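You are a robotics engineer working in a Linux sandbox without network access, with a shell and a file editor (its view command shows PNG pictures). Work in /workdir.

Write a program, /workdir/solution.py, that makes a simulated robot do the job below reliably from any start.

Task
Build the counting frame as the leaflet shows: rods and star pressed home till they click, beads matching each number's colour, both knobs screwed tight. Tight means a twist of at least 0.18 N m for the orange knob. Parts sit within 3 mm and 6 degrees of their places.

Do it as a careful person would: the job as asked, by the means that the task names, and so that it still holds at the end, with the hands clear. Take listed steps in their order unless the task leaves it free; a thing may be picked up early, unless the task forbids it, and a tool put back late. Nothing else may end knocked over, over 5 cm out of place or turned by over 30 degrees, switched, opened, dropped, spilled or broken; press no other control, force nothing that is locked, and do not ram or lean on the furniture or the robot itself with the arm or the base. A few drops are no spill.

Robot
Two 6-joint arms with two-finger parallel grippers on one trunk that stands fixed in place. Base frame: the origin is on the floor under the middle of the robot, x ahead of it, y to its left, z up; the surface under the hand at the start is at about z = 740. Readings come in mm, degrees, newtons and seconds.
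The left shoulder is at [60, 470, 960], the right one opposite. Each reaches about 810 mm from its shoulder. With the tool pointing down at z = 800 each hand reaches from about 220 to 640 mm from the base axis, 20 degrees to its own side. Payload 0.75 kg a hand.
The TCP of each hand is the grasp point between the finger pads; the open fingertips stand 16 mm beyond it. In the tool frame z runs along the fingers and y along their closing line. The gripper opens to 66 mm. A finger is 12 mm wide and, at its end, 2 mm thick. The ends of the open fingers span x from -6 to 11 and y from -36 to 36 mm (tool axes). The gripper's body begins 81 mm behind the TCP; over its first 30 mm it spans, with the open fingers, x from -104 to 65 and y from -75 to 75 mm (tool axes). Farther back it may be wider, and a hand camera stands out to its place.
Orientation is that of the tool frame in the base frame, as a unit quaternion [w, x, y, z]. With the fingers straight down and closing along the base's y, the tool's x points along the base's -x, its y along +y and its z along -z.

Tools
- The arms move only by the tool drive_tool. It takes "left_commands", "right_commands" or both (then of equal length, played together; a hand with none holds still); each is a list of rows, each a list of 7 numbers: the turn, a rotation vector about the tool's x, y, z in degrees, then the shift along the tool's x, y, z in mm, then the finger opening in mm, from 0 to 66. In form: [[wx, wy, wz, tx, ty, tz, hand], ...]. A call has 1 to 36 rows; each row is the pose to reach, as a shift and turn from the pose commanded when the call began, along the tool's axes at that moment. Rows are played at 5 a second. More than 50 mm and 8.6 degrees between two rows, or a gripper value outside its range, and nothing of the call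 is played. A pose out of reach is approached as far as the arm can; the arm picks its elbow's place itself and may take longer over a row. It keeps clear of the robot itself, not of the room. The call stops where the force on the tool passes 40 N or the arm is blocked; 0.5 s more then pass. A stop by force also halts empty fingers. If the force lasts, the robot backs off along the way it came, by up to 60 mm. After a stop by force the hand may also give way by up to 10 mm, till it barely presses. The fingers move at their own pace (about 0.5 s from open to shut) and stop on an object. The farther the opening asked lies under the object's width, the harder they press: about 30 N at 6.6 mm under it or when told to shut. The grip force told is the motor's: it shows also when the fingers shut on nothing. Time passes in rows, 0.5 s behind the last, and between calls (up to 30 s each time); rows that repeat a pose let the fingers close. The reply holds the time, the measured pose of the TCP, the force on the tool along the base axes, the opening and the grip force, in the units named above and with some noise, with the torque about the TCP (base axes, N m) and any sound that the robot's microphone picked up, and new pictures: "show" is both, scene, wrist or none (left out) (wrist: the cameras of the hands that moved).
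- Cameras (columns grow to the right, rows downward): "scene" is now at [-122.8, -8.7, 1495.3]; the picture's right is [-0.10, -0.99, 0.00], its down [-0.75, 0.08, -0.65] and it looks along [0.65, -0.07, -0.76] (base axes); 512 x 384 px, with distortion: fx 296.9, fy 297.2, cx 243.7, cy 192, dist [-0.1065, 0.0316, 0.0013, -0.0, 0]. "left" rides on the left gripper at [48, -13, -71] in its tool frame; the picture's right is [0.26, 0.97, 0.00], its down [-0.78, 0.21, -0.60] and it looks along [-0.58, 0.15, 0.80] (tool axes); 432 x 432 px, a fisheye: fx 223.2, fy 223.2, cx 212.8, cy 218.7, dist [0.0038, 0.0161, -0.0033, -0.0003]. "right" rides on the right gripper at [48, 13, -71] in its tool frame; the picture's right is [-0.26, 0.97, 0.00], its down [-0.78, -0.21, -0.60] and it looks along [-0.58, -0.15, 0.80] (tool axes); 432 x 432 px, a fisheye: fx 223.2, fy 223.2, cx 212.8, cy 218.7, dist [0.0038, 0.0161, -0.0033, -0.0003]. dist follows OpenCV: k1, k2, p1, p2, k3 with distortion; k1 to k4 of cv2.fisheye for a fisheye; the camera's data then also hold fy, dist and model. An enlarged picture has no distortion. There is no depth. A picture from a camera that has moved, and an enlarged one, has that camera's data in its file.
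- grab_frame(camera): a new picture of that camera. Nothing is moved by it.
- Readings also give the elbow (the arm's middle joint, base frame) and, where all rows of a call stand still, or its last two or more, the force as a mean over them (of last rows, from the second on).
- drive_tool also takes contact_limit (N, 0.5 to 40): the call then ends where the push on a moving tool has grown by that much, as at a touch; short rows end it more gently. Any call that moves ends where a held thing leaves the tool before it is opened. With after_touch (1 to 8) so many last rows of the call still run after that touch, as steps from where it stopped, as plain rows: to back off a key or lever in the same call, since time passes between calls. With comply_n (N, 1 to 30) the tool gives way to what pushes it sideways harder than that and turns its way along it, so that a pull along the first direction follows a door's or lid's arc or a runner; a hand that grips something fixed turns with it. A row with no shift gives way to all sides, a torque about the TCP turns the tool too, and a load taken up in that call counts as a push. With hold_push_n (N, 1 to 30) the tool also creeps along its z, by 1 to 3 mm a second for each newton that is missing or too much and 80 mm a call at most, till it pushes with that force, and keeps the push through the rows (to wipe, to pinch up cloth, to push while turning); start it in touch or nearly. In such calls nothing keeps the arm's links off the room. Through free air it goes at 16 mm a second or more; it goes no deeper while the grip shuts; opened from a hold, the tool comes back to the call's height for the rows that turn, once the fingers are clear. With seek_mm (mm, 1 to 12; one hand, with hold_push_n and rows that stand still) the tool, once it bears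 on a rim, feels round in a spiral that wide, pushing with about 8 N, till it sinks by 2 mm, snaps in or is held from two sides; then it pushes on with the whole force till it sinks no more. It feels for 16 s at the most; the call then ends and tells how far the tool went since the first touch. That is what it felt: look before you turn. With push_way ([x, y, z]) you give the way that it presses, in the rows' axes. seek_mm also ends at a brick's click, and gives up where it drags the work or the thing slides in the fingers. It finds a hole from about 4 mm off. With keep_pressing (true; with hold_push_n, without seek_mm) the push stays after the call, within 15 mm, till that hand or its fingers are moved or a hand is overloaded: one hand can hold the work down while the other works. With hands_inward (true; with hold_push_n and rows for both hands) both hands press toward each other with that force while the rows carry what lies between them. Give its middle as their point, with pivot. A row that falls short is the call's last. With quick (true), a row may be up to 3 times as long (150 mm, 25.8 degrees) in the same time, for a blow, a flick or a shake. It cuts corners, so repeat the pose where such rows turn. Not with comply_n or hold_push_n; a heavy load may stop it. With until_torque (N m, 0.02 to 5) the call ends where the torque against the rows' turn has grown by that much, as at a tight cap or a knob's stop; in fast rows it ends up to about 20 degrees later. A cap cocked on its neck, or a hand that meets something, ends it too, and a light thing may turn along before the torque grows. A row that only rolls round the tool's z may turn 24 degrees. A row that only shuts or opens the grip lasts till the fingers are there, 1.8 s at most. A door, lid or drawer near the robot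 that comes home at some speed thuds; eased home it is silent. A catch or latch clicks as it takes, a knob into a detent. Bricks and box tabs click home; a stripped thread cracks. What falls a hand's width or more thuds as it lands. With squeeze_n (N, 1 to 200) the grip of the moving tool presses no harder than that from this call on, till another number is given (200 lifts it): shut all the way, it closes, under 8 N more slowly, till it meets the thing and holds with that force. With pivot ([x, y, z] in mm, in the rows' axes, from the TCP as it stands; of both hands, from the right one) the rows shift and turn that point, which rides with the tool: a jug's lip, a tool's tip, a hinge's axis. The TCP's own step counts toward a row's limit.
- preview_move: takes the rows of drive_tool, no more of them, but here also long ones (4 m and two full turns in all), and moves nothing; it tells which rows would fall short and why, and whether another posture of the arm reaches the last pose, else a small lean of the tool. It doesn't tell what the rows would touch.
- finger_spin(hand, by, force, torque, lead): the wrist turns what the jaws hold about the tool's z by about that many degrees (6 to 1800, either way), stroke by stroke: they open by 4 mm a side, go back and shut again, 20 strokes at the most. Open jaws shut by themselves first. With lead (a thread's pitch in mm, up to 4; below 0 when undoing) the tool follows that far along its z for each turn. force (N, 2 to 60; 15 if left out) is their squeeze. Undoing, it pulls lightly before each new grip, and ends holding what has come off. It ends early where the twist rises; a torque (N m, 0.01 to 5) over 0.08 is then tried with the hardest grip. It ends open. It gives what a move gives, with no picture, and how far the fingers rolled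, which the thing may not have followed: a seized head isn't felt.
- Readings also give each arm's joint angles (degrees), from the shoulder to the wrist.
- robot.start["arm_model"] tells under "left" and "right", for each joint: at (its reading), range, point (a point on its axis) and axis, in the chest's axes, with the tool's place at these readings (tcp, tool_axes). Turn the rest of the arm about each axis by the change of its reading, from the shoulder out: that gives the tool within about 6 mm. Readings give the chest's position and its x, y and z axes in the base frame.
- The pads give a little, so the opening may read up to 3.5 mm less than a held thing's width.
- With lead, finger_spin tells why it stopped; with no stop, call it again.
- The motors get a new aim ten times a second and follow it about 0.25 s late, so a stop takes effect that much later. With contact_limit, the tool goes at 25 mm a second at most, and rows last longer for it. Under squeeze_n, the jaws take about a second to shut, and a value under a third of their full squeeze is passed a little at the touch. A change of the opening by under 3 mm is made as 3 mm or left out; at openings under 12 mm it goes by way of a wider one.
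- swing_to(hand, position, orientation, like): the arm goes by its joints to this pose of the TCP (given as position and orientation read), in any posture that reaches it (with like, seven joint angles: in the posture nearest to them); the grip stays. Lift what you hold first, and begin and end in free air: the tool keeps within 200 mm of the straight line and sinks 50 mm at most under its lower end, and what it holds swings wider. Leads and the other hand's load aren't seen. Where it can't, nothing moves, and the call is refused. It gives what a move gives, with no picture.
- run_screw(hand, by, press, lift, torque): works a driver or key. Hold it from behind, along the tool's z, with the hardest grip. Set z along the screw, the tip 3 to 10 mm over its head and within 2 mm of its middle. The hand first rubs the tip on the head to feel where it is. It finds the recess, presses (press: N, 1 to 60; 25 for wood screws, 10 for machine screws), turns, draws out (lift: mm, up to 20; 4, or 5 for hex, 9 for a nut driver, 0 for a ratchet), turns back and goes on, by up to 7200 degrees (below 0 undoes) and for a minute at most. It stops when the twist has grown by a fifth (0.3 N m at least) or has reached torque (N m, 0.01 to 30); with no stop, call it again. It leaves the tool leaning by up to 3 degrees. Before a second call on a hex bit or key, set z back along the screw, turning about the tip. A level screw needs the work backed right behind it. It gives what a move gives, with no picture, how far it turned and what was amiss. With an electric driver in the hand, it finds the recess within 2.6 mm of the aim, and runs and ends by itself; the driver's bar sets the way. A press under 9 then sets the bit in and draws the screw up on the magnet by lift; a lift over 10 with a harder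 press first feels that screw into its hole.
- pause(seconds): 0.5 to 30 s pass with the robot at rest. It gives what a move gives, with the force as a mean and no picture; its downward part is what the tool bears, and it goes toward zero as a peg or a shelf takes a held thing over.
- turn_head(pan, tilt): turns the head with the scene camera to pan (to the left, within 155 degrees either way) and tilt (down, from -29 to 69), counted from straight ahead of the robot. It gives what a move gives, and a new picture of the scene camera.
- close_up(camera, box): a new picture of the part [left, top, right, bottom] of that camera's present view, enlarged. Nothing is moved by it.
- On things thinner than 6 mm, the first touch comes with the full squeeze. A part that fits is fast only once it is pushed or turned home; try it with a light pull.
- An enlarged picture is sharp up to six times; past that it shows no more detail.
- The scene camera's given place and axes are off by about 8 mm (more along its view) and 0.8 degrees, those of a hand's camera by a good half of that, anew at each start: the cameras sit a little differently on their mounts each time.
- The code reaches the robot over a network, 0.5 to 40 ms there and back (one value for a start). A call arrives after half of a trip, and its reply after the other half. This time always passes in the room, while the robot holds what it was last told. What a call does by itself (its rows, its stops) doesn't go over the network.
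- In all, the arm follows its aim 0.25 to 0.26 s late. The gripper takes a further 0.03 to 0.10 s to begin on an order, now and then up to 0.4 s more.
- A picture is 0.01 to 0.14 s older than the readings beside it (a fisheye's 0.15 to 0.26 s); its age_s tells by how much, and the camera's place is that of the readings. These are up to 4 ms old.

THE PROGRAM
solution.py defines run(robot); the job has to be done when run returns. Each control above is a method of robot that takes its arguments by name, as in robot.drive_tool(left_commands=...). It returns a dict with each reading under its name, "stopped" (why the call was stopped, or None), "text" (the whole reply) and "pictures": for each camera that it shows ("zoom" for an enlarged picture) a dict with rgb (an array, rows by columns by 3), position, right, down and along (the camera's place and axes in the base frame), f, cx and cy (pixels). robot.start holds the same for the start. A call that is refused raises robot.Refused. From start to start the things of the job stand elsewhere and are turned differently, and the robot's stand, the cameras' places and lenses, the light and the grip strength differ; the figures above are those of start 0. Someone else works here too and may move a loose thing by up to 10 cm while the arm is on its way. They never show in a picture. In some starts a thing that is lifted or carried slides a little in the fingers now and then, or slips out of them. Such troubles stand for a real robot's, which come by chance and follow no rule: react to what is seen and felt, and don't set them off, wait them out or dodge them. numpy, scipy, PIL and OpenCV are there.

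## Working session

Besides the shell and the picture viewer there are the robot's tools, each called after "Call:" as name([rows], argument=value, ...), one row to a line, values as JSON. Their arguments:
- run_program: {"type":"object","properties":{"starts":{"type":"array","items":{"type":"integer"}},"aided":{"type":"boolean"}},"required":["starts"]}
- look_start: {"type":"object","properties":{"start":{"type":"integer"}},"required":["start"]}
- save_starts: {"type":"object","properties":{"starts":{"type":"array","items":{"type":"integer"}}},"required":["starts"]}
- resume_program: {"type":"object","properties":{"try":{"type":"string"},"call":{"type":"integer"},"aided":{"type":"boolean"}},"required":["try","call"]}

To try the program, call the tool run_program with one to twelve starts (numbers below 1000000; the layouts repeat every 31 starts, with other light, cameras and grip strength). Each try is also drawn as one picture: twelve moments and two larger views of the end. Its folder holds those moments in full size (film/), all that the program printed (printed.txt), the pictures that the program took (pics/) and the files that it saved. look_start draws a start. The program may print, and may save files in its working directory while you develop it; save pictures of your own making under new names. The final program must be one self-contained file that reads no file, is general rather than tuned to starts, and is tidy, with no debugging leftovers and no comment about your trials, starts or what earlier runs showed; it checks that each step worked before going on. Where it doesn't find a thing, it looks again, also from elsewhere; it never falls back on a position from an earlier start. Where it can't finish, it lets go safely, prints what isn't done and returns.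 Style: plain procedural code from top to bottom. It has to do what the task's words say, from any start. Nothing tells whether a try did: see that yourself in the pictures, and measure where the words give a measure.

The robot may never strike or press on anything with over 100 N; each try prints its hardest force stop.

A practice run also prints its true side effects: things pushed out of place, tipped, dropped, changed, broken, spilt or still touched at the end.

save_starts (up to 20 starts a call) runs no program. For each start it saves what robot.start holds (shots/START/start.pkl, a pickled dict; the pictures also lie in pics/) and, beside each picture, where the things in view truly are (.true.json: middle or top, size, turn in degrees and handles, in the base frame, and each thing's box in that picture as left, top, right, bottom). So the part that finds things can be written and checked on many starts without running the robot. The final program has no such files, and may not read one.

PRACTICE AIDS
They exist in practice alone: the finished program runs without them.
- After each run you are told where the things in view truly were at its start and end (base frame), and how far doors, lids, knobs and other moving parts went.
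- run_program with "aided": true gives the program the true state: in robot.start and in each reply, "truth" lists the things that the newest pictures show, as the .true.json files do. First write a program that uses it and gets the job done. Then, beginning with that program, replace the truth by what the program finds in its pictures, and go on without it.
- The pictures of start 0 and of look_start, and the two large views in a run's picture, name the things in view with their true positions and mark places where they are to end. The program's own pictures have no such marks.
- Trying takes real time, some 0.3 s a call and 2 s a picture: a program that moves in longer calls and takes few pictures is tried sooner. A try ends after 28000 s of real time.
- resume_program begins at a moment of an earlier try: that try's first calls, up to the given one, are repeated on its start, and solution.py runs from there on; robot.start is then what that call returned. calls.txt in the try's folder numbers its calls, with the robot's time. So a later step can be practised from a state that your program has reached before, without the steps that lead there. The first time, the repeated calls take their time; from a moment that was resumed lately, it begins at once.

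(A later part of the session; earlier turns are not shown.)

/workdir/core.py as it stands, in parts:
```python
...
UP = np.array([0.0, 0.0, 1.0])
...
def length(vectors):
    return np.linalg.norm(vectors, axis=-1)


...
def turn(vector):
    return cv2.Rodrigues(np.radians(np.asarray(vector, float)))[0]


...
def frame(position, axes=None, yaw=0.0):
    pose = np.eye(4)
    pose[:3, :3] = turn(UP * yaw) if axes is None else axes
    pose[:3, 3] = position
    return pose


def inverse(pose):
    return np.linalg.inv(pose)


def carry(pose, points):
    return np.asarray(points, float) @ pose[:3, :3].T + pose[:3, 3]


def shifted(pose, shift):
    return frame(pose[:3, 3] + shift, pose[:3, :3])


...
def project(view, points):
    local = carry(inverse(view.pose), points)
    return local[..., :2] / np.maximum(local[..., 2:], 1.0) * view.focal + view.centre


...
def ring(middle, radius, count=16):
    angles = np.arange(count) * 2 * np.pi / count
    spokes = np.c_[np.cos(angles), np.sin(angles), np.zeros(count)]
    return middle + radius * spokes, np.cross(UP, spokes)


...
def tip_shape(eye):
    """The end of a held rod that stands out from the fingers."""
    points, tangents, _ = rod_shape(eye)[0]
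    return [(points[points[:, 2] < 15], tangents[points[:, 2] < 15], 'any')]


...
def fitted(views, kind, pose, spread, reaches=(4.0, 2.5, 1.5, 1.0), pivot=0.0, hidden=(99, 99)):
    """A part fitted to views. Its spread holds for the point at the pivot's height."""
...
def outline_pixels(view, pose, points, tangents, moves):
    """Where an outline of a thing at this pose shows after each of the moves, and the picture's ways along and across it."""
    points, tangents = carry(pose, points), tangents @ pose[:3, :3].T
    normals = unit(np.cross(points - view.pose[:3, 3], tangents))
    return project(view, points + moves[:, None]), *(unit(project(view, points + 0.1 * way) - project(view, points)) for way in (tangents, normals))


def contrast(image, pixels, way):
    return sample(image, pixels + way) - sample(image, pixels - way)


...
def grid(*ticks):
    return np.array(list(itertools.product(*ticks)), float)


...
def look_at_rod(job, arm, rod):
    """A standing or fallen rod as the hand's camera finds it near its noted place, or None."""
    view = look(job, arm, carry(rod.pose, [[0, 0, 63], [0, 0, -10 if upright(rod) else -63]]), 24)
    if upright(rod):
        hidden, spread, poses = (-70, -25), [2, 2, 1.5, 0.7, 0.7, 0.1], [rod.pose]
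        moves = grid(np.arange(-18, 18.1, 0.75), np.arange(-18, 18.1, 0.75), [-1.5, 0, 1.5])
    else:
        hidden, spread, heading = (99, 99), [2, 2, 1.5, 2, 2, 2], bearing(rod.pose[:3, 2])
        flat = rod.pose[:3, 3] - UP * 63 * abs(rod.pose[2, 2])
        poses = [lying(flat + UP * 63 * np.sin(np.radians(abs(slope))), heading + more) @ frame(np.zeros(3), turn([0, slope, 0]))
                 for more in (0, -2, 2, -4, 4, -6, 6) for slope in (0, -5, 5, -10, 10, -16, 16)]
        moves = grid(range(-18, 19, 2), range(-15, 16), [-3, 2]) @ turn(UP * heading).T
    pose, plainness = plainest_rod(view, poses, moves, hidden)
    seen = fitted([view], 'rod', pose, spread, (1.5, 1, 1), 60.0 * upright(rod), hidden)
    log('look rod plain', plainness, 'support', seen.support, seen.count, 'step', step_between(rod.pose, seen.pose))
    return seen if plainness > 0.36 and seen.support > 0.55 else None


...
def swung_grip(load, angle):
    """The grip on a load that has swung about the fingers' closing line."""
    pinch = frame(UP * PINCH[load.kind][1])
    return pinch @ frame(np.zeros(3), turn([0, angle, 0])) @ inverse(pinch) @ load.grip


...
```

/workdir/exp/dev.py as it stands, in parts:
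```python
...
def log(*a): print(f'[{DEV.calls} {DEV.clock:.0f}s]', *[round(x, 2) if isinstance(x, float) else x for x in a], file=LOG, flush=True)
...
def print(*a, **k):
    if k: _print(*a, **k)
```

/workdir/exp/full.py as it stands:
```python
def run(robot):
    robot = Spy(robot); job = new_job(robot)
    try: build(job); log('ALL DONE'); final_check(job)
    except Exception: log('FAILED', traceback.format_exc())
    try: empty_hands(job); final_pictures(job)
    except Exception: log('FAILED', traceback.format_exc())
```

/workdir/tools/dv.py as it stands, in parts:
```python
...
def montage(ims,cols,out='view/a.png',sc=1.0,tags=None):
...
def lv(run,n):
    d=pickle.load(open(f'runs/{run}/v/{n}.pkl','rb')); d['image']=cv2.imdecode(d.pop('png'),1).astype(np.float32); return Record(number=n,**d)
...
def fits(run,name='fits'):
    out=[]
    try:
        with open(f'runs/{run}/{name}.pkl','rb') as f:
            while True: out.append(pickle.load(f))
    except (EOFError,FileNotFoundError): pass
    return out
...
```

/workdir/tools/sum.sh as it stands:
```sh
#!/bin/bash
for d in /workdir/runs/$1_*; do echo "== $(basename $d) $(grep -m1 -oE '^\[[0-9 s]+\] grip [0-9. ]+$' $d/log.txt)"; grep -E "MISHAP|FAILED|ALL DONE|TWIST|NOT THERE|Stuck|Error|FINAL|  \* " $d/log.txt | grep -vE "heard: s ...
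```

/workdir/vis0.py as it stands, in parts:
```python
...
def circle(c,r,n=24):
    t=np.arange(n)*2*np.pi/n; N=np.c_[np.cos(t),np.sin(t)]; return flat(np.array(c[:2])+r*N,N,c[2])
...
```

Call:
run_program(starts=[31,32,33,34,35,36,37,38,39,40,41,42])

```text
start 31: the program ran to its end; ended at 1201 s after 742 calls; force stops 0; side effects: none; picture: runs/048_start31/film.png
truly, at the start (base frame, mm): counting frame base middle [506.0, 61.0, 813.0], turned -25.0 degrees; purple bead middle [570.0, 311.0, 754.0], turned -87.0 degrees; blue bead middle [435.0, 369.0, 754.0], turned -87.0 degrees; blue bead middle [634.0, 348.0, 754.0], turned -87.0 degrees; red bead middle [502.0, 340.0, 754.0], turned -87.0 degrees; red bead middle [638.0, 282.0, 754.0], turned -87.0 degrees; red bead middle [498.0, 406.0, 754.0], turned -87.0 degrees; green bead middle [438.0, 303.0, 754.0], turned -87.0 degrees; green bead middle [630.0, 414.0, 754.0], turned -87.0 degrees; green bead middle [506.0, 274.0, 754.0], turned -87.0 degrees; green bead middle [566.0, 377.0, 754.0], turned -87.0 degrees; top rail middle [524.0, -164.0, 761.0], turned -17.0 degrees; bead rod middle [476.0, -383.0, 812.0], turned -90.0 degrees; bead rod middle [526.0, -383.0, 812.0], turned -90.0 degrees; bead rod middle [576.0, -384.0, 812.0], turned -90.0 degrees; bead rod middle [626.0, -384.0, 812.0], turned -90.0 degrees
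truly, at the end (base frame, mm): counting frame base middle [290.0, 10.0, 813.0], turned -89.0 degrees; purple bead middle [305.0, 85.0, 779.0], turned -129.0 degrees; blue bead middle [307.0, 36.0, 779.0], turned -131.0 degrees; blue bead middle [307.0, 37.0, 797.0], turned -130.0 degrees; red bead middle [309.0, -14.0, 779.0], turned -148.0 degrees; red bead middle [308.0, -14.0, 815.0], turned -149.0 degrees; red bead middle [308.0, -15.0, 797.0], turned -103.0 degrees; green bead middle [309.0, -63.0, 833.0], turned -117.0 degrees; green bead middle [309.0, -64.0, 815.0], turned -174.0 degrees; green bead middle [308.0, -64.0, 797.0], turned -133.0 degrees; green bead middle [309.0, -65.0, 779.0], turned -152.0 degrees; top rail middle [307.0, 11.0, 878.0], turned 91.0 degrees; bead rod middle [306.0, 86.0, 815.0], turned -42.0 degrees; bead rod middle [307.0, 36.0, 815.0], turned -41.0 degrees; bead rod middle [308.0, -14.0, 815.0], turned -41.0 degrees; bead rod middle [309.0, -64.0, 815.0], turned -42.0 degrees

start 32: the program ran to its end; ended at 1225 s after 744 calls; force stops 0; side effects: none; picture: runs/048_start32/film.png
truly, at the start (base frame, mm): counting frame base middle [565.0, 29.0, 813.0], turned -102.0 degrees; purple bead middle [564.0, 343.0, 754.0], turned -95.0 degrees; blue bead middle [438.0, 420.0, 754.0], turned -95.0 degrees; blue bead middle [633.0, 370.0, 754.0], turned -95.0 degrees; red bead middle [501.0, 381.0, 754.0], turned -95.0 degrees; red bead middle [627.0, 304.0, 754.0], turned -95.0 degrees; red bead middle [507.0, 447.0, 754.0], turned -95.0 degrees; green bead middle [433.0, 354.0, 754.0], turned -95.0 degrees; green bead middle [639.0, 436.0, 754.0], turned -95.0 degrees; green bead middle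 [496.0, 316.0, 754.0], turned -95.0 degrees; green bead middle [580.0, 417.0, 754.0], turned -148.0 degrees; top rail middle [365.0, -94.0, 750.0], turned -81.0 degrees; bead rod middle [485.0, -378.0, 812.0], turned -90.0 degrees; bead rod middle [535.0, -378.0, 812.0], turned -90.0 degrees; bead rod middle [585.0, -378.0, 812.0], turned -90.0 degrees; bead rod middle [635.0, -378.0, 812.0], turned -90.0 degrees
truly, at the end (base frame, mm): counting frame base middle [277.0, 8.0, 813.0], turned -95.0 degrees; purple bead middle [303.0, 81.0, 779.0], turned -143.0 degrees; blue bead middle [297.0, 31.0, 779.0], turned -163.0 degrees; blue bead middle [296.0, 31.0, 797.0], turned -145.0 degrees; red bead middle [292.0, -19.0, 779.0], turned -146.0 degrees; red bead middle [293.0, -19.0, 815.0], turned -141.0 degrees; red bead middle [293.0, -19.0, 797.0], turned 152.0 degrees; green bead middle [288.0, -68.0, 815.0], turned -178.0 degrees; green bead middle [288.0, -69.0, 833.0], turned -163.0 degrees; green bead middle [287.0, -68.0, 779.0], turned -146.0 degrees; green bead middle [288.0, -68.0, 797.0], turned 136.0 degrees; top rail middle [295.0, 5.0, 878.0], turned -95.0 degrees; bead rod middle [297.0, 31.0, 815.0], turned -50.0 degrees; bead rod middle [293.0, -19.0, 815.0], turned -51.0 degrees; bead rod middle [288.0, -69.0, 815.0], turned -51.0 degrees; bead rod middle [302.0, 81.0, 815.0], turned -37.0 degrees

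start 33: the program ran to its end; ended at 1285 s after 783 calls; force stops 0; side effects: none; picture: runs/048_start33/film.png
truly, at the start (base frame, mm): counting frame base middle [495.0, 56.0, 813.0], turned -30.0 degrees; purple bead middle [574.0, 326.0, 754.0], turned -94.0 degrees; blue bead middle [447.0, 402.0, 754.0], turned -94.0 degrees; blue bead middle [642.0, 355.0, 754.0], turned -94.0 degrees; red bead middle [510.0, 364.0, 754.0], turned -94.0 degrees; red bead middle [637.0, 289.0, 754.0], turned -94.0 degrees; red bead middle [515.0, 430.0, 754.0], turned -94.0 degrees; green bead middle [442.0, 336.0, 754.0], turned -94.0 degrees; green bead middle [647.0, 421.0, 754.0], turned -94.0 degrees; green bead middle [506.0, 298.0, 754.0], turned -94.0 degrees; green bead middle [574.0, 419.0, 754.0], turned -78.0 degrees; top rail middle [548.0, -223.0, 763.0], turned 2.0 degrees; bead rod middle [479.0, -374.0, 812.0], turned -88.0 degrees; bead rod middle [529.0, -372.0, 812.0], turned -88.0 degrees; bead rod middle [579.0, -370.0, 812.0], turned -88.0 degrees; bead rod middle [629.0, -368.0, 812.0], turned -88.0 degrees
truly, at the end (base frame, mm): counting frame base middle [284.0, 9.0, 813.0], turned -86.0 degrees; purple bead middle [296.0, 84.0, 779.0], turned -135.0 degrees; blue bead middle [300.0, 35.0, 779.0], turned -131.0 degrees; blue bead middle [300.0, 35.0, 797.0], turned -139.0 degrees; red bead middle [304.0, -14.0, 779.0], turned -172.0 degrees; red bead middle [304.0, -14.0, 815.0], turned -149.0 degrees; red bead middle [304.0, -14.0, 797.0], turned 149.0 degrees; green bead middle [307.0, -64.0, 815.0], turned -137.0 degrees; green bead middle [307.0, -64.0, 833.0], turned -175.0 degrees; green bead middle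 [307.0, -64.0, 797.0], turned -137.0 degrees; green bead middle [308.0, -65.0, 779.0], turned -151.0 degrees; top rail middle [301.0, 9.0, 878.0], turned 94.0 degrees; bead rod middle [304.0, -15.0, 815.0], turned -36.0 degrees; bead rod middle [296.0, 85.0, 815.0], turned -40.0 degrees; bead rod middle [300.0, 35.0, 815.0], turned -39.0 degrees; bead rod middle [307.0, -65.0, 815.0], turned -39.0 degrees

start 34: the program ran to its end; ended at 1146 s after 729 calls; force stops 0; side effects: none; picture: runs/048_start34/film.png
truly, at the start (base frame, mm): counting frame base middle [517.0, -68.0, 813.0], turned 145.0 degrees; purple bead middle [580.0, 236.0, 754.0], turned 95.0 degrees; blue bead middle [461.0, 293.0, 754.0], turned -90.0 degrees; blue bead middle [659.0, 260.0, 754.0], turned -90.0 degrees; red bead middle [508.0, 254.0, 754.0], turned 74.0 degrees; red bead middle [659.0, 194.0, 754.0], turned -90.0 degrees; red bead middle [527.0, 326.0, 754.0], turned -90.0 degrees; green bead middle [461.0, 227.0, 754.0], turned -90.0 degrees; green bead middle [659.0, 326.0, 754.0], turned -90.0 degrees; green bead middle [527.0, 194.0, 754.0], turned -90.0 degrees; green bead middle [593.0, 293.0, 754.0], turned -90.0 degrees; top rail middle [560.0, -330.0, 763.0], turned 0.0 degrees; bead rod middle [485.0, -478.0, 812.0], turned -90.0 degrees; bead rod middle [535.0, -478.0, 812.0], turned -90.0 degrees; bead rod middle [585.0, -478.0, 812.0], turned -90.0 degrees; bead rod middle [635.0, -478.0, 812.0], turned -90.0 degrees
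truly, at the end (base frame, mm): counting frame base middle [267.0, -7.0, 813.0], turned 91.0 degrees; purple bead middle [251.0, -81.0, 779.0], turned 37.0 degrees; blue bead middle [249.0, -32.0, 779.0], turned -149.0 degrees; blue bead middle [250.0, -32.0, 797.0], turned -151.0 degrees; red bead middle [249.0, 19.0, 779.0], turned 14.0 degrees; red bead middle [249.0, 18.0, 815.0], turned -135.0 degrees; red bead middle [249.0, 18.0, 797.0], turned -115.0 degrees; green bead middle [248.0, 67.0, 779.0], turned -115.0 degrees; green bead middle [248.0, 67.0, 833.0], turned -148.0 degrees; green bead middle [248.0, 67.0, 797.0], turned -116.0 degrees; green bead middle [248.0, 67.0, 815.0], turned -134.0 degrees; top rail middle [249.0, -6.0, 878.0], turned 91.0 degrees; bead rod middle [251.0, -82.0, 815.0], turned -29.0 degrees; bead rod middle [250.0, -32.0, 815.0], turned -28.0 degrees; bead rod middle [249.0, 18.0, 815.0], turned -29.0 degrees; bead rod middle [247.0, 68.0, 815.0], turned -26.0 degrees

start 35: the program ran to its end; ended at 1138 s after 695 calls; force stops 0; side effects: none; picture: runs/048_start35/film.png
truly, at the start (base frame, mm): counting frame base middle [497.0, 54.0, 813.0], turned -24.0 degrees; purple bead middle [566.0, 341.0, 754.0], turned 166.0 degrees; blue bead middle [442.0, 389.0, 754.0], turned -91.0 degrees; blue bead middle [640.0, 352.0, 754.0], turned -91.0 degrees; red bead middle [508.0, 355.0, 754.0], turned -91.0 degrees; red bead middle [638.0, 286.0, 754.0], turned -91.0 degrees; red bead middle [509.0, 421.0, 754.0], turned -91.0 degrees; green bead middle [441.0, 323.0, 754.0], turned -91.0 degrees; green bead middle [641.0, 418.0, 754.0], turned -91.0 degrees; green bead middle [506.0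, 289.0, 754.0], turned -91.0 degrees; green bead middle [574.0, 387.0, 754.0], turned -91.0 degrees; top rail middle [560.0, -230.0, 763.0], turned 0.0 degrees; bead rod middle [485.0, -378.0, 812.0], turned -90.0 degrees; bead rod middle [535.0, -378.0, 812.0], turned -90.0 degrees; bead rod middle [585.0, -378.0, 812.0], turned -90.0 degrees; bead rod middle [635.0, -378.0, 812.0], turned -90.0 degrees
truly, at the end (base frame, mm): counting frame base middle [283.0, 6.0, 813.0], turned -90.0 degrees; purple bead middle [302.0, 81.0, 779.0], turned 164.0 degrees; blue bead middle [302.0, 31.0, 779.0], turned -162.0 degrees; blue bead middle [302.0, 31.0, 797.0], turned -139.0 degrees; red bead middle [302.0, -19.0, 779.0], turned -135.0 degrees; red bead middle [301.0, -19.0, 815.0], turned -139.0 degrees; red bead middle [302.0, -18.0, 797.0], turned 166.0 degrees; green bead middle [301.0, -68.0, 833.0], turned -110.0 degrees; green bead middle [301.0, -68.0, 815.0], turned -162.0 degrees; green bead middle [301.0, -68.0, 779.0], turned -141.0 degrees; green bead middle [301.0, -68.0, 797.0], turned -147.0 degrees; top rail middle [301.0, 6.0, 878.0], turned 90.0 degrees; bead rod middle [302.0, 81.0, 815.0], turned -44.0 degrees; bead rod middle [302.0, 31.0, 815.0], turned -45.0 degrees; bead rod middle [301.0, -19.0, 815.0], turned -45.0 degrees; bead rod middle [301.0, -69.0, 815.0], turned -44.0 degrees

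start 36: the program ran to its end; ended at 1172 s after 740 calls; force stops 0; side effects: none; picture: runs/048_start36/film.png
truly, at the start (base frame, mm): counting frame base middle [523.0, 56.0, 813.0], turned -171.0 degrees; purple bead middle [593.0, 327.0, 754.0], turned -90.0 degrees; blue bead middle [461.0, 393.0, 754.0], turned -90.0 degrees; blue bead middle [659.0, 360.0, 754.0], turned -90.0 degrees; red bead middle [527.0, 360.0, 754.0], turned -90.0 degrees; red bead middle [659.0, 294.0, 754.0], turned -90.0 degrees; red bead middle [527.0, 426.0, 754.0], turned -90.0 degrees; green bead middle [461.0, 327.0, 754.0], turned -90.0 degrees; green bead middle [659.0, 426.0, 754.0], turned -90.0 degrees; green bead middle [527.0, 294.0, 754.0], turned -90.0 degrees; green bead middle [587.0, 416.0, 754.0], turned 62.0 degrees; top rail middle [499.0, -130.0, 750.0], turned 7.0 degrees; bead rod middle [473.0, -383.0, 812.0], turned -93.0 degrees; bead rod middle [523.0, -386.0, 812.0], turned -93.0 degrees; bead rod middle [573.0, -389.0, 812.0], turned -93.0 degrees; bead rod middle [623.0, -392.0, 812.0], turned -93.0 degrees
truly, at the end (base frame, mm): counting frame base middle [279.0, 2.0, 813.0], turned -93.0 degrees; purple bead middle [301.0, 76.0, 779.0], turned -124.0 degrees; blue bead middle [298.0, 26.0, 779.0], turned -166.0 degrees; blue bead middle [298.0, 26.0, 797.0], turned -138.0 degrees; red bead middle [296.0, -24.0, 779.0], turned -139.0 degrees; red bead middle [296.0, -23.0, 815.0], turned -135.0 degrees; red bead middle [296.0, -23.0, 797.0], turned -155.0 degrees; green bead middle [294.0, -73.0, 779.0], turned -139.0 degrees; green bead middle [293.0, -73.0, 815.0], turned -173.0 degrees; green bead middle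 [293.0, -73.0, 797.0], turned -138.0 degrees; green bead middle [293.0, -74.0, 833.0], turned 133.0 degrees; top rail middle [297.0, 1.0, 878.0], turned 87.0 degrees; bead rod middle [301.0, 76.0, 815.0], turned -27.0 degrees; bead rod middle [298.0, 27.0, 815.0], turned -31.0 degrees; bead rod middle [296.0, -23.0, 815.0], turned -30.0 degrees; bead rod middle [293.0, -73.0, 815.0], turned -49.0 degrees

start 37: the program ran to its end; ended at 1199 s after 739 calls; force stops 0; side effects: none; picture: runs/048_start37/film.png
truly, at the start (base frame, mm): counting frame base middle [545.0, 72.0, 813.0], turned -97.0 degrees; purple bead middle [570.0, 327.0, 754.0], turned -89.0 degrees; blue bead middle [438.0, 392.0, 754.0], turned -89.0 degrees; blue bead middle [636.0, 361.0, 754.0], turned -89.0 degrees; red bead middle [528.0, 357.0, 754.0], turned -89.0 degrees; red bead middle [637.0, 295.0, 754.0], turned -89.0 degrees; red bead middle [503.0, 426.0, 754.0], turned -89.0 degrees; green bead middle [438.0, 326.0, 754.0], turned -89.0 degrees; green bead middle [635.0, 427.0, 754.0], turned -89.0 degrees; green bead middle [505.0, 294.0, 754.0], turned -89.0 degrees; green bead middle [570.0, 393.0, 754.0], turned -89.0 degrees; top rail middle [543.0, -192.0, 765.0], turned 165.0 degrees; bead rod middle [485.0, -378.0, 812.0], turned -90.0 degrees; bead rod middle [535.0, -378.0, 812.0], turned -90.0 degrees; bead rod middle [585.0, -378.0, 812.0], turned -90.0 degrees; bead rod middle [635.0, -378.0, 812.0], turned -90.0 degrees
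truly, at the end (base frame, mm): counting frame base middle [285.0, -9.0, 813.0], turned -84.0 degrees; purple bead middle [296.0, 67.0, 779.0], turned -130.0 degrees; blue bead middle [301.0, 17.0, 779.0], turned -142.0 degrees; blue bead middle [300.0, 17.0, 797.0], turned -128.0 degrees; red bead middle [305.0, -31.0, 779.0], turned -143.0 degrees; red bead middle [306.0, -32.0, 815.0], turned -151.0 degrees; red bead middle [306.0, -32.0, 797.0], turned 142.0 degrees; green bead middle [311.0, -82.0, 815.0], turned 77.0 degrees; green bead middle [311.0, -82.0, 833.0], turned 135.0 degrees; green bead middle [311.0, -82.0, 797.0], turned -111.0 degrees; green bead middle [311.0, -81.0, 779.0], turned -171.0 degrees; top rail middle [303.0, -8.0, 878.0], turned -84.0 degrees; bead rod middle [296.0, 68.0, 815.0], turned -36.0 degrees; bead rod middle [301.0, 18.0, 815.0], turned -38.0 degrees; bead rod middle [306.0, -32.0, 815.0], turned -38.0 degrees; bead rod middle [311.0, -82.0, 815.0], turned -38.0 degrees

start 38: the program ran to its end; ended at 1188 s after 736 calls; force stops 0; side effects: none; picture: runs/048_start38/film.png
truly, at the start (base frame, mm): counting frame base middle [554.0, -99.0, 813.0], turned -83.0 degrees; purple bead middle [593.0, 227.0, 754.0], turned -90.0 degrees; blue bead middle [461.0, 293.0, 754.0], turned -90.0 degrees; blue bead middle [659.0, 260.0, 754.0], turned -90.0 degrees; red bead middle [520.0, 240.0, 754.0], turned -12.0 degrees; red bead middle [659.0, 194.0, 754.0], turned -90.0 degrees; red bead middle [527.0, 326.0, 754.0], turned -90.0 degrees; green bead middle [461.0, 227.0, 754.0], turned -90.0 degrees; green bead middle [659.0, 326.0, 754.0], turned -90.0 degrees; green bead middle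 [527.0, 194.0, 754.0], turned -90.0 degrees; green bead middle [587.0, 306.0, 754.0], turned -100.0 degrees; top rail middle [561.0, -339.0, 763.0], turned -3.0 degrees; bead rod middle [479.0, -483.0, 812.0], turned -93.0 degrees; bead rod middle [529.0, -486.0, 812.0], turned -93.0 degrees; bead rod middle [579.0, -488.0, 812.0], turned -93.0 degrees; bead rod middle [629.0, -490.0, 812.0], turned -93.0 degrees
truly, at the end (base frame, mm): counting frame base middle [267.0, -8.0, 813.0], turned -86.0 degrees; purple bead middle [280.0, 68.0, 779.0], turned -74.0 degrees; blue bead middle [283.0, 18.0, 779.0], turned -129.0 degrees; blue bead middle [284.0, 17.0, 797.0], turned -133.0 degrees; red bead middle [287.0, -31.0, 779.0], turned -38.0 degrees; red bead middle [287.0, -32.0, 815.0], turned -122.0 degrees; red bead middle [287.0, -31.0, 797.0], turned -109.0 degrees; green bead middle [291.0, -81.0, 815.0], turned -134.0 degrees; green bead middle [290.0, -82.0, 833.0], turned -170.0 degrees; green bead middle [290.0, -81.0, 779.0], turned -151.0 degrees; green bead middle [291.0, -81.0, 797.0], turned -157.0 degrees; top rail middle [285.0, -8.0, 878.0], turned 94.0 degrees; bead rod middle [283.0, 18.0, 815.0], turned -33.0 degrees; bead rod middle [291.0, -82.0, 815.0], turned -35.0 degrees; bead rod middle [287.0, -32.0, 815.0], turned -37.0 degrees; bead rod middle [280.0, 68.0, 815.0], turned -38.0 degrees

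start 39: the program ran to its end; ended at 1221 s after 772 calls; force stops 0; side effects: none; picture: runs/048_start39/film.png
truly, at the start (base frame, mm): counting frame base middle [553.0, 83.0, 813.0], turned -64.0 degrees; purple bead middle [593.0, 377.0, 754.0], turned -90.0 degrees; blue bead middle [461.0, 443.0, 754.0], turned -90.0 degrees; blue bead middle [659.0, 410.0, 754.0], turned -90.0 degrees; red bead middle [527.0, 410.0, 754.0], turned -90.0 degrees; red bead middle [659.0, 344.0, 754.0], turned -90.0 degrees; red bead middle [527.0, 476.0, 754.0], turned -90.0 degrees; green bead middle [461.0, 377.0, 754.0], turned -90.0 degrees; green bead middle [659.0, 476.0, 754.0], turned -90.0 degrees; green bead middle [527.0, 344.0, 754.0], turned -90.0 degrees; green bead middle [593.0, 443.0, 754.0], turned -90.0 degrees; top rail middle [559.0, -411.0, 752.0], turned 179.0 degrees; bead rod middle [485.0, -328.0, 812.0], turned -90.0 degrees; bead rod middle [535.0, -328.0, 812.0], turned -90.0 degrees; bead rod middle [585.0, -328.0, 812.0], turned -90.0 degrees; bead rod middle [635.0, -328.0, 812.0], turned -90.0 degrees
truly, at the end (base frame, mm): counting frame base middle [278.0, -1.0, 813.0], turned -99.0 degrees; purple bead middle [307.0, 69.0, 779.0], turned -129.0 degrees; blue bead middle [300.0, 21.0, 779.0], turned -157.0 degrees; blue bead middle [300.0, 20.0, 797.0], turned -157.0 degrees; red bead middle [291.0, -28.0, 779.0], turned -151.0 degrees; red bead middle [292.0, -28.0, 815.0], turned -147.0 degrees; red bead middle [292.0, -28.0, 797.0], turned 157.0 degrees; green bead middle [283.0, -78.0, 815.0], turned 172.0 degrees; green bead middle [283.0, -77.0, 833.0], turned 158.0 degrees; green bead middle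 [283.0, -78.0, 797.0], turned -162.0 degrees; green bead middle [283.0, -78.0, 779.0], turned -170.0 degrees; top rail middle [295.0, -5.0, 878.0], turned -99.0 degrees; bead rod middle [307.0, 70.0, 815.0], turned -37.0 degrees; bead rod middle [299.0, 20.0, 815.0], turned -51.0 degrees; bead rod middle [291.0, -29.0, 815.0], turned -50.0 degrees; bead rod middle [283.0, -78.0, 815.0], turned -52.0 degrees

start 40: the program ran to its end; ended at 1184 s after 739 calls; force stops 0; side effects: none; picture: runs/048_start40/film.png
truly, at the start (base frame, mm): counting frame base middle [506.0, 13.0, 813.0], turned -48.0 degrees; purple bead middle [593.0, 327.0, 754.0], turned -90.0 degrees; blue bead middle [461.0, 393.0, 754.0], turned -90.0 degrees; blue bead middle [659.0, 360.0, 754.0], turned -90.0 degrees; red bead middle [527.0, 360.0, 754.0], turned -90.0 degrees; red bead middle [659.0, 294.0, 754.0], turned -90.0 degrees; red bead middle [527.0, 426.0, 754.0], turned -90.0 degrees; green bead middle [461.0, 327.0, 754.0], turned -90.0 degrees; green bead middle [659.0, 426.0, 754.0], turned -90.0 degrees; green bead middle [527.0, 294.0, 754.0], turned -90.0 degrees; green bead middle [593.0, 393.0, 754.0], turned -90.0 degrees; top rail middle [560.0, -230.0, 763.0], turned 0.0 degrees; bead rod middle [485.0, -378.0, 812.0], turned -90.0 degrees; bead rod middle [535.0, -378.0, 812.0], turned -90.0 degrees; bead rod middle [585.0, -378.0, 812.0], turned -90.0 degrees; bead rod middle [635.0, -378.0, 812.0], turned -90.0 degrees
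truly, at the end (base frame, mm): counting frame base middle [283.0, 0.0, 813.0], turned -85.0 degrees; purple bead middle [296.0, 76.0, 779.0], turned -143.0 degrees; blue bead middle [300.0, 26.0, 779.0], turned -133.0 degrees; blue bead middle [299.0, 26.0, 797.0], turned -144.0 degrees; red bead middle [303.0, -24.0, 779.0], turned -146.0 degrees; red bead middle [303.0, -23.0, 815.0], turned -138.0 degrees; red bead middle [303.0, -24.0, 797.0], turned -100.0 degrees; green bead middle [308.0, -73.0, 815.0], turned -159.0 degrees; green bead middle [308.0, -74.0, 833.0], turned -173.0 degrees; green bead middle [308.0, -73.0, 779.0], turned -144.0 degrees; green bead middle [308.0, -73.0, 797.0], turned -159.0 degrees; top rail middle [302.0, 1.0, 878.0], turned 95.0 degrees; bead rod middle [299.0, 27.0, 815.0], turned -39.0 degrees; bead rod middle [303.0, -23.0, 815.0], turned -39.0 degrees; bead rod middle [308.0, -73.0, 815.0], turned -54.0 degrees; bead rod middle [295.0, 76.0, 815.0], turned -41.0 degrees

start 41: the program ran to its end; ended at 1673 s after 1076 calls; force stops 0; side effects: none; picture: runs/048_start41/film.png
truly, at the start (base frame, mm): counting frame base middle [527.0, -12.0, 813.0], turned -89.0 degrees; purple bead middle [566.0, 298.0, 754.0], turned -92.0 degrees; blue bead middle [436.0, 368.0, 754.0], turned -92.0 degrees; blue bead middle [633.0, 328.0, 754.0], turned -92.0 degrees; red bead middle [501.0, 333.0, 754.0], turned -92.0 degrees; red bead middle [631.0, 263.0, 754.0], turned -92.0 degrees; red bead middle [503.0, 399.0, 754.0], turned -92.0 degrees; green bead middle [434.0, 302.0, 754.0], turned -92.0 degrees; green bead middle [635.0, 394.0, 754.0], turned -92.0 degrees; green bead middle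 [499.0, 267.0, 754.0], turned -92.0 degrees; green bead middle [568.0, 364.0, 754.0], turned -92.0 degrees; top rail middle [560.0, -280.0, 763.0], turned 0.0 degrees; bead rod middle [485.0, -428.0, 812.0], turned -90.0 degrees; bead rod middle [535.0, -428.0, 812.0], turned -90.0 degrees; bead rod middle [585.0, -428.0, 812.0], turned -90.0 degrees; bead rod middle [635.0, -428.0, 812.0], turned -90.0 degrees
truly, at the end (base frame, mm): counting frame base middle [287.0, -13.0, 813.0], turned -89.0 degrees; purple bead middle [304.0, 61.0, 779.0], turned -137.0 degrees; blue bead middle [305.0, 11.0, 779.0], turned -138.0 degrees; blue bead middle [305.0, 11.0, 797.0], turned -136.0 degrees; red bead middle [306.0, -38.0, 779.0], turned -137.0 degrees; red bead middle [306.0, -38.0, 815.0], turned -121.0 degrees; red bead middle [306.0, -38.0, 797.0], turned -157.0 degrees; green bead middle [307.0, -88.0, 833.0], turned 104.0 degrees; green bead middle [307.0, -88.0, 779.0], turned -151.0 degrees; green bead middle [307.0, -88.0, 815.0], turned -92.0 degrees; green bead middle [307.0, -88.0, 797.0], turned -165.0 degrees; top rail middle [305.0, -14.0, 878.0], turned 91.0 degrees; bead rod middle [305.0, 12.0, 815.0], turned -36.0 degrees; bead rod middle [304.0, 62.0, 815.0], turned -42.0 degrees; bead rod middle [306.0, -38.0, 815.0], turned -103.0 degrees; bead rod middle [307.0, -88.0, 815.0], turned 147.0 degrees

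start 42: the program ran to its end; ended at 1247 s after 768 calls; force stops 0; side effects: none; picture: runs/048_start42/film.png
truly, at the start (base frame, mm): counting frame base middle [585.0, 19.0, 813.0], turned 91.0 degrees; purple bead middle [575.0, 315.0, 754.0], turned 83.0 degrees; blue bead middle [450.0, 394.0, 754.0], turned -86.0 degrees; blue bead middle [649.0, 373.0, 754.0], turned -86.0 degrees; red bead middle [501.0, 379.0, 754.0], turned 91.0 degrees; red bead middle [653.0, 307.0, 754.0], turned -86.0 degrees; red bead middle [514.0, 431.0, 754.0], turned -86.0 degrees; green bead middle [454.0, 328.0, 754.0], turned -86.0 degrees; green bead middle [645.0, 439.0, 754.0], turned -86.0 degrees; green bead middle [522.0, 299.0, 754.0], turned -86.0 degrees; green bead middle [581.0, 402.0, 754.0], turned -86.0 degrees; top rail middle [532.0, -225.0, 765.0], turned 168.0 degrees; bead rod middle [470.0, -389.0, 812.0], turned -95.0 degrees; bead rod middle [519.0, -393.0, 812.0], turned -95.0 degrees; bead rod middle [569.0, -398.0, 812.0], turned -95.0 degrees; bead rod middle [619.0, -402.0, 812.0], turned -95.0 degrees
truly, at the end (base frame, mm): counting frame base middle [284.0, -14.0, 813.0], turned 87.0 degrees; purple bead middle [262.0, -87.0, 779.0], turned 35.0 degrees; blue bead middle [265.0, -38.0, 779.0], turned -150.0 degrees; blue bead middle [265.0, -38.0, 797.0], turned -150.0 degrees; red bead middle [267.0, 12.0, 779.0], turned -3.0 degrees; red bead middle [267.0, 13.0, 815.0], turned -117.0 degrees; red bead middle [266.0, 12.0, 797.0], turned 149.0 degrees; green bead middle [269.0, 62.0, 815.0], turned -132.0 degrees; green bead middle [269.0, 62.0, 833.0], turned -160.0 degrees; green bead middle [270.0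, 62.0, 797.0], turned -142.0 degrees; green bead middle [269.0, 61.0, 779.0], turned -148.0 degrees; top rail middle [265.0, -14.0, 878.0], turned -92.0 degrees; bead rod middle [262.0, -88.0, 815.0], turned -49.0 degrees; bead rod middle [269.0, 62.0, 815.0], turned -48.0 degrees; bead rod middle [267.0, 12.0, 815.0], turned -44.0 degrees; bead rod middle [264.0, -38.0, 815.0], turned -43.0 degrees
```

```bash
cd /workdir && tools/sum.sh 048 120 12 | sed -E 's/ +/ /g'
```

```text
== 048_start31 [58 65s] grip 17.5 30.0
[617 997s] TWIST 0.32 -0.01
[708 1143s] TWIST 0.35 0.01
[733 1183s] ALL DONE
[739 1195s] FINAL star off [-0.63 0.1 0.59 -0.33 -0.6 -0.02]
== 048_start32 [78 97s] grip 17.6 33.0
[618 1016s] TWIST 0.34 0.02
[711 1170s] TWIST 0.38 0.01
[735 1208s] ALL DONE
[741 1219s] FINAL star off [-1.18 0.05 0.65 -1.31 -0.18 -0.09]
== 048_start33 [58 66s] grip 17.6 31.1
[73 95s] * drive_tool stopped in row 13 (left hand): the held thing left the tool; the commanded pose is now the measu
[73 95s] MISHAP stopped in row 13 (left hand): the held thing left the tool; the commanded pose is now the measured one
[647 1058s] TWIST 0.3 -0.0
[751 1231s] TWIST 0.26 0.02
[774 1268s] ALL DONE
[780 1279s] FINAL star off [-0.91 -0.57 0.32 -0.4 -0.51 -0.03]
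== 048_start34 [55 62s] grip 17.5 33.0
[558 868s] TWIST 0.27 0.02
[669 1050s] TWIST 0.27 0.0
[719 1134s] ALL DONE
[726 1140s] FINAL star off [ 0.67 0.98 -0.03 0.02 0.41 -0. ]
== 048_start35 [55 64s] grip 17.3 29.4
[563 918s] TWIST 0.29 0.02
[655 1065s] TWIST 0.26 0.02
[686 1121s] ALL DONE
[692 1132s] FINAL star off [-0.46 -0.68 0.43 0.09 -0.75 -0.31]
== 048_start36 [58 65s] grip 17.6 32.7
[619 973s] TWIST 0.35 -0.01
[705 1113s] TWIST 0.27 0.01
[731 1155s] ALL DONE
[737 1166s] FINAL star off [ 0. -0.57 0.16 -0.31 -0.31 -0.03]
== 048_start37 [58 64s] grip 17.6 28.3
[609 989s] TWIST 0.28 0.03
[704 1141s] TWIST 0.29 -0.01
[732 1189s] ALL DONE
[736 1193s] FINAL star off [ 0.11 -0.11 0.39 0.15 -0.3 0.04]
== 048_start38 [56 64s] grip 17.6 30.3
[259 421s] MISHAP the purple is not where it was
[613 988s] TWIST 0.28 0.01
[705 1139s] TWIST 0.27 0.04
[729 1180s] ALL DONE
[733 1182s] FINAL star off [ 0.1 -0.33 0.38 1.42 0.48 0.59]
== 048_start39 [56 62s] grip 17.6 25.2
[426 657s] MISHAP the green is not where it was
[646 1021s] TWIST 0.33 -0.01
[737 1163s] TWIST 0.24 0.02
[762 1204s] ALL DONE
[769 1216s] FINAL star off [-0.51 0.33 0.63 -0.56 -0.57 -0.1 ]
== 048_start40 [58 65s] grip 17.5 33.3
[347 540s] MISHAP the red is not where it was
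[602 962s] TWIST 0.3 0.01
[687 1098s] TWIST 0.39 -0.01
[732 1176s] ALL DONE
[736 1178s] FINAL star off [-0.04 -0.62 0.47 0.08 -0.74 -1.69]
== 048_start41 [57 64s] grip 17.5 32.0
[174 235s] MISHAP the rod is not seen in the hand
[188 253s] MISHAP the rod is not seen in the hand
[210 285s] NOT THERE rod
[232 318s] MISHAP the rod is not seen in the hand
[246 337s] MISHAP the rod is not seen in the hand
[268 369s] NOT THERE rod
[290 402s] MISHAP the rod is not seen in the hand
[330 470s] MISHAP the rod is not where it was
[384 556s] NOT THERE rod
[425 625s] MISHAP the rod is not seen in the hand
[475 703s] NOT THERE rod
[516 768s] MISHAP the rod is not seen in the hand
== 048_start42 [56 63s] grip 17.7 25.8
[605 964s] TWIST 0.23 0.0
[724 1173s] TWIST 0.31 0.0
[759 1236s] ALL DONE
[765 1242s] FINAL star off [ 0. -0.51 0.08 0.07 0.23 -0.07]
```

```bash
cd /workdir; grep -E "ALL DONE|FINAL|TWIST|FAILED" runs/048_start41/log.txt | cut -c1-100; grep -E "load rod|look rod|MISHAP|HAND|thud|\] grip " runs/048_start41/log.txt | sed -E 's/([0-9]+\.[0-9][0-9])[0-9]+/\1/g; s/ +/ /g; s/^\[([0-9]+) [0-9]+s\]/\1/; s/rod plain//' | cut -c1-125 | sed -n 3,40p; grep -h "load rod plain" runs/048_start*/log.txt | awk '{print $7}' | sort -n | head -24 | cut -c1-4 | tr '\n' ' '
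```

```text
[943 1460s] TWIST 0.32 0.02
[1041 1617s] TWIST 0.25 0.01
[1069 1664s] ALL DONE
[1073 1668s] FINAL star off [-0.04 -0.13  0.29  0.09 -0.46 -0.01]
84 grip 17.5 31.9
97 grip 17.5 32.1
110 grip 17.5 31.7
123 grip 17.5 31.9
168 look  1.01 support 0.95 91 step [ 0.19 0.35 0.19 0.36 -0.01 -0. ]
170 grip 6.6 8.0 [ 1.15 0.39 0.27 -0.01 -0.14 0.13] 31.6
174 load  support 0.32 14 step [-17.53 0.47 -12.65 0.08 -18.05 -0. ] pinch [-3.04 -0.51 35.43]
174 MISHAP the rod is not seen in the hand
188 load  support 0.32 14 step [-17.13 0.45 -11.87 0.04 -17.74 0. ] pinch [-2.73 -0.47 36.13]
188 MISHAP the rod is not seen in the hand
210 look  0.10 support 0.38 33 step [-14.8 -16.74 1.79 0. -0. -0. ]
226 look  1.04 support 0.93 89 step [ 1.47 -0.01 -0.32 0.22 -0.18 -0. ]
228 grip 6.6 8.0 [ 1.57 0.66 0.65 0.01 -0.19 0.2 ] 32.3
232 load  support 0.31 14 step [-16.7 0.32 -13.13 0.17 -16.78 -0. ] pinch [-2.53 -0.44 34.99]
232 MISHAP the rod is not seen in the hand
246 load  support 0.3 13 step [-17.35 0.42 -12.47 0.18 -17.69 -0. ] pinch [-2.53 -0.55 35.77]
246 MISHAP the rod is not seen in the hand
268 look  0.10 support 0.35 30 step [-14.46 -16.85 1.5 0.04 -0.16 0. ]
284 look  0.88 support 0.93 89 step [ 2.35 -0.71 -1.32 -0.01 -0.22 -0. ]
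286 grip 6.6 8.0 [ 0.81 1.29 -0.35 -0.02 -0.08 0.17] 31.8
290 load  support 0.33 14 step [-16.44 0.59 -11.23 0.01 -17.29 0. ] pinch [-2.78 -0.59 36.18]
290 MISHAP the rod is not seen in the hand
304 load  support 0.4 17 step [-17.36 0.2 -11.34 0.37 -18.41 -0. ] pinch [-3. -0.43 36.25]
315 load  support 0.73 43 step [13.46 -1.25 1.94 -1.2 21.21 0.05] pinch [-3.22 1.59 37.58]
330 look  0.29 support 0.48 45 step [ 14.01 -14.71 -1.6 -0.2 -0.02 0. ]
330 MISHAP the rod is not where it was
346 look  1.07 support 0.93 84 step [ 2.63 -0.79 -1.66 -0. -0.27 0. ]
348 grip 6.6 8.0 [ 1.44 1.18 0.89 0.17 -0.18 0.08] 31.9
352 load  support 1.0 43 step [-0.35 -0.29 -0.73 -0.22 -0.44 0.01] pinch [ 1.48 0.34 48.14]
371 look  1.17 support 0.87 73 step [ 0.52 -0.52 -1.41 0.22 -0.11 -0. ]
384 look  0.08 support 0.33 29 step [-0.41 18.99 0.17 0.17 0.23 0. ]
406 look  1.09 support 0.9 121 step [ 1.21 -4.5 -3.89 0.26 -0.79 -0.12]
409 grip 6.6 8.0 [ 1.82 2.71 -2.97 0.07 -0.34 0.26] 32.4
410 HAND OVER right [ 360. 0. 1060.15] [0. 0.57 0.82] [ 43.9 12.08 92.86 54.79 44.85 104.4 ] [-46.2 16.9 65.92 -26.65 71.62 1
415 look  1.07 support 0.9 77 step [-0.42 -0.96 -1.15 0.7 -0.51 0.01]
417 grip 6.6 8.0 [ 0.33 1. 0.82 0.09 -0.09 -0. ] 31.9
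425 load  support 0.35 12 step [-13.63 -0.42 -17.73 -0.05 -16.09 -0.01] pinch [-4.1 -1.92 34.1 ]
425 MISHAP the rod is not seen in the hand
0.26 0.26 0.3 0.31 0.32 0.32 0.33 0.35 0.4 0.73 0.9 0.92 0.93 0.93 0.95 0.95 0.96 0.96 0.97 0.98 1.0 1.0 1.0 1.0 
```

```bash
cd /workdir && cat > /tmp/m.py <<'E'
import sys; sys.path.insert(0,'/workdir/tools'); sys.path.insert(0,'/workdir')
from dv import *
r='048_start41'; ims=[]; tags=[]
F={f[0]:f for f in fits(r) if f[1]=='tip'}
for n in (174,232,315,352,425):
    v=lv(r,n); im=np.clip(255*(v.image/255)**0.6,0,255).astype(np.uint8).copy(); f=F[n]
    for z in (-63,-40,-20,63):
        p=project(v,carry(f[3],UP*z)); cv2.circle(im,tuple(int(x) for x in p),3,(255,0,255),1)
    ims.append(im); tags.append(n)
montage(ims,5,sc=0.62,tags=tags); print(ims[0].shape)
E
python3 /tmp/m.py
```

```text
(432, 432, 3)
```

View /workdir/view/a.png

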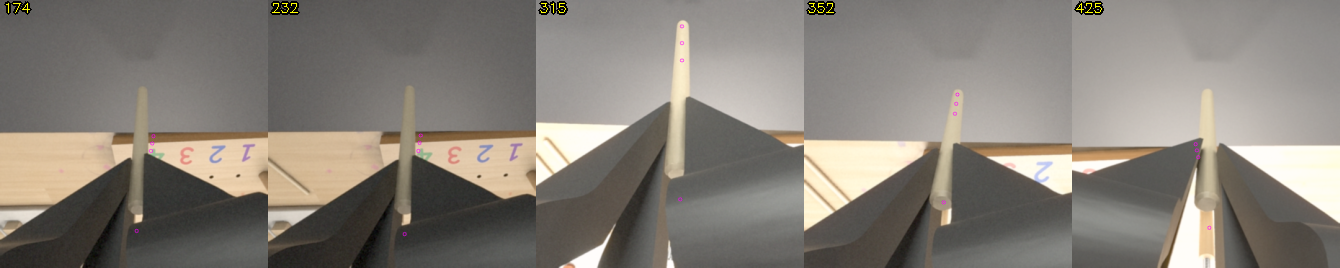

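```bash
cd /workdir && cat > tools/held4.py <<'E'
import sys; sys.path.insert(0,'/workdir/tools'); sys.path.insert(0,'/workdir')
from dv import *
import glob,re,os,core
def cases():
    out=[]
    for d in sorted(glob.glob('runs/04[01578]_*')+glob.glob('runs/049_*')+glob.glob('runs/05[0-9]_*')):
        r=d[5:]
        if not os.path.exists(d+'/log.txt'): continue
        F={f[0]:f for f in fits(r) if f[1]=='tip'}
        for l in open(d+'/log.txt'):
            m=re.match(r'\[(\d+) \d+s\] load rod plain support (\S+) (\d+) step \[(.*?)\]',l)
            if m and int(m[1]) in F:
                n=int(m[1]); step=np.array(m[4].split(),float); v=lv(r,n); pose=inverse(v.tool)@F[n][3]
                grip=frame(pose[:3,3]-step[:3],turn(step[3:]).T@pose[:3,:3]); v.pose=inverse(v.tool)@v.pose
                if abs(grip[2,2])>.6: out.append(Record(run=r,n=n,view=v,grip=grip,pose=pose,support=float(m[2])))
    return out
def tipgap(a,b): return length(carry(a,-63*UP)-carry(b,-63*UP))
def evaluate(C,fn):
    bad=[]
    for c in C:
        g=fn(c.view,Record(kind='rod',grip=c.grip))
        s=fitted([c.view],'tip',g,[0.2,0.5,0.2,0.7,1,0.7],(1.5,1,1),48.0); c.new=s
        if tipgap(s.pose,c.pose)>1.5 or s.support<.6: bad.append((c.run[1:3]+':'+c.run[9:],c.n,round(c.support,2),round(float(s.support),2),round(float(tipgap(s.pose,c.pose)),1),round(float(tipgap(s.pose,c.grip)),1)))
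    return bad
E
cat > /tmp/m.py <<'E'
import sys; sys.path.insert(0,'/workdir/tools')
from held4 import *
C=cases(); print(len(C))
def new(view, load):
    shades, best = np.log(view.image + 25) * 100, (-np.inf, None)
    moves = grid(np.arange(-1.5, 1.6, 0.5), np.arange(-18, 18.1, 0.75)) @ [[0, 1, 0], load.grip[:3, 2]]
    for angle in np.arange(-20, 20.1, 0.4):
        pose = swung_grip(load, angle)
        points, tangents, _ = tip_shape(carry(inverse(pose), view.pose[:3, 3]))[0]
        tip, disc = (contrast(shades, pixels, 2 * across) for pixels, _, across in (outline_pixels(view, pose, *outline, moves) for outline in ((points, tangents), ring(UP * 63, 2.8, 24))))
        edge = np.minimum(2.5 * length(tip), 50) + np.clip(4 * (tip[..., 2] - tip[..., 0]), -50, 50)
        sides = [edge[:, side].mean(1) if side.any() else np.zeros(len(moves)) for side in (tangents[:, 2] > 0.9, tangents[:, 2] < -0.9, np.abs(tangents[:, 2]) <= 0.9)]
        scores = (np.mean(sides, 0) + np.min(sides, 0)) / 2 + np.clip(2 * disc.mean(-1), -7, 24).mean(1) - 0.4 * length(moves) - 0.15 * abs(angle)
        best = max(best, (scores.max(), shifted(pose, moves[scores.argmax()])), key=lambda pair: pair[0])
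    return best[1]
for b in evaluate(C,new): print(b)
pickle.dump([(c.run,c.n,c.new.pose,c.new.support) for c in C],open('/tmp/h4.pkl','wb'))
E
time python3 /tmp/m.py
```

```text
179
('45:8', 326, 0.43, 0.26, 13.2, 27.1)
('45:8', 339, 0.15, 0.15, 29.7, 1.8)
('45:8', 353, 0.11, 0.19, 28.9, 1.8)
('45:8', 426, 0.38, 0.3, 48.8, 14.1)
('45:8', 440, 0.5, 0.32, 19.6, 14.5)
('47:13', 239, 0.94, 1.0, 7.8, 5.7)
('47:13', 256, 0.75, 0.84, 6.2, 12.5)
('48:35', 167, 1.0, 0.25, 34.2, 35.1)
('48:35', 189, 1.0, 0.37, 34.3, 34.1)
('48:41', 174, 0.32, 0.82, 38.1, 4.4)
('48:41', 188, 0.32, 0.98, 38.0, 7.3)
('48:41', 232, 0.31, 0.94, 39.1, 8.2)
('48:41', 246, 0.3, 1.0, 40.2, 8.2)
('48:41', 290, 0.33, 0.94, 36.5, 0.8)
('48:41', 304, 0.4, 0.96, 40.2, 6.4)
('48:41', 315, 0.73, 0.67, 1.8, 35.0)
('48:41', 425, 0.35, 1.0, 36.1, 1.0)
('48:41', 516, 0.26, 0.93, 35.9, 1.4)
('48:41', 530, 0.26, 0.88, 35.9, 1.3)
real	1m2.433s
user	1m0.866s
sys	0m0.453s
```

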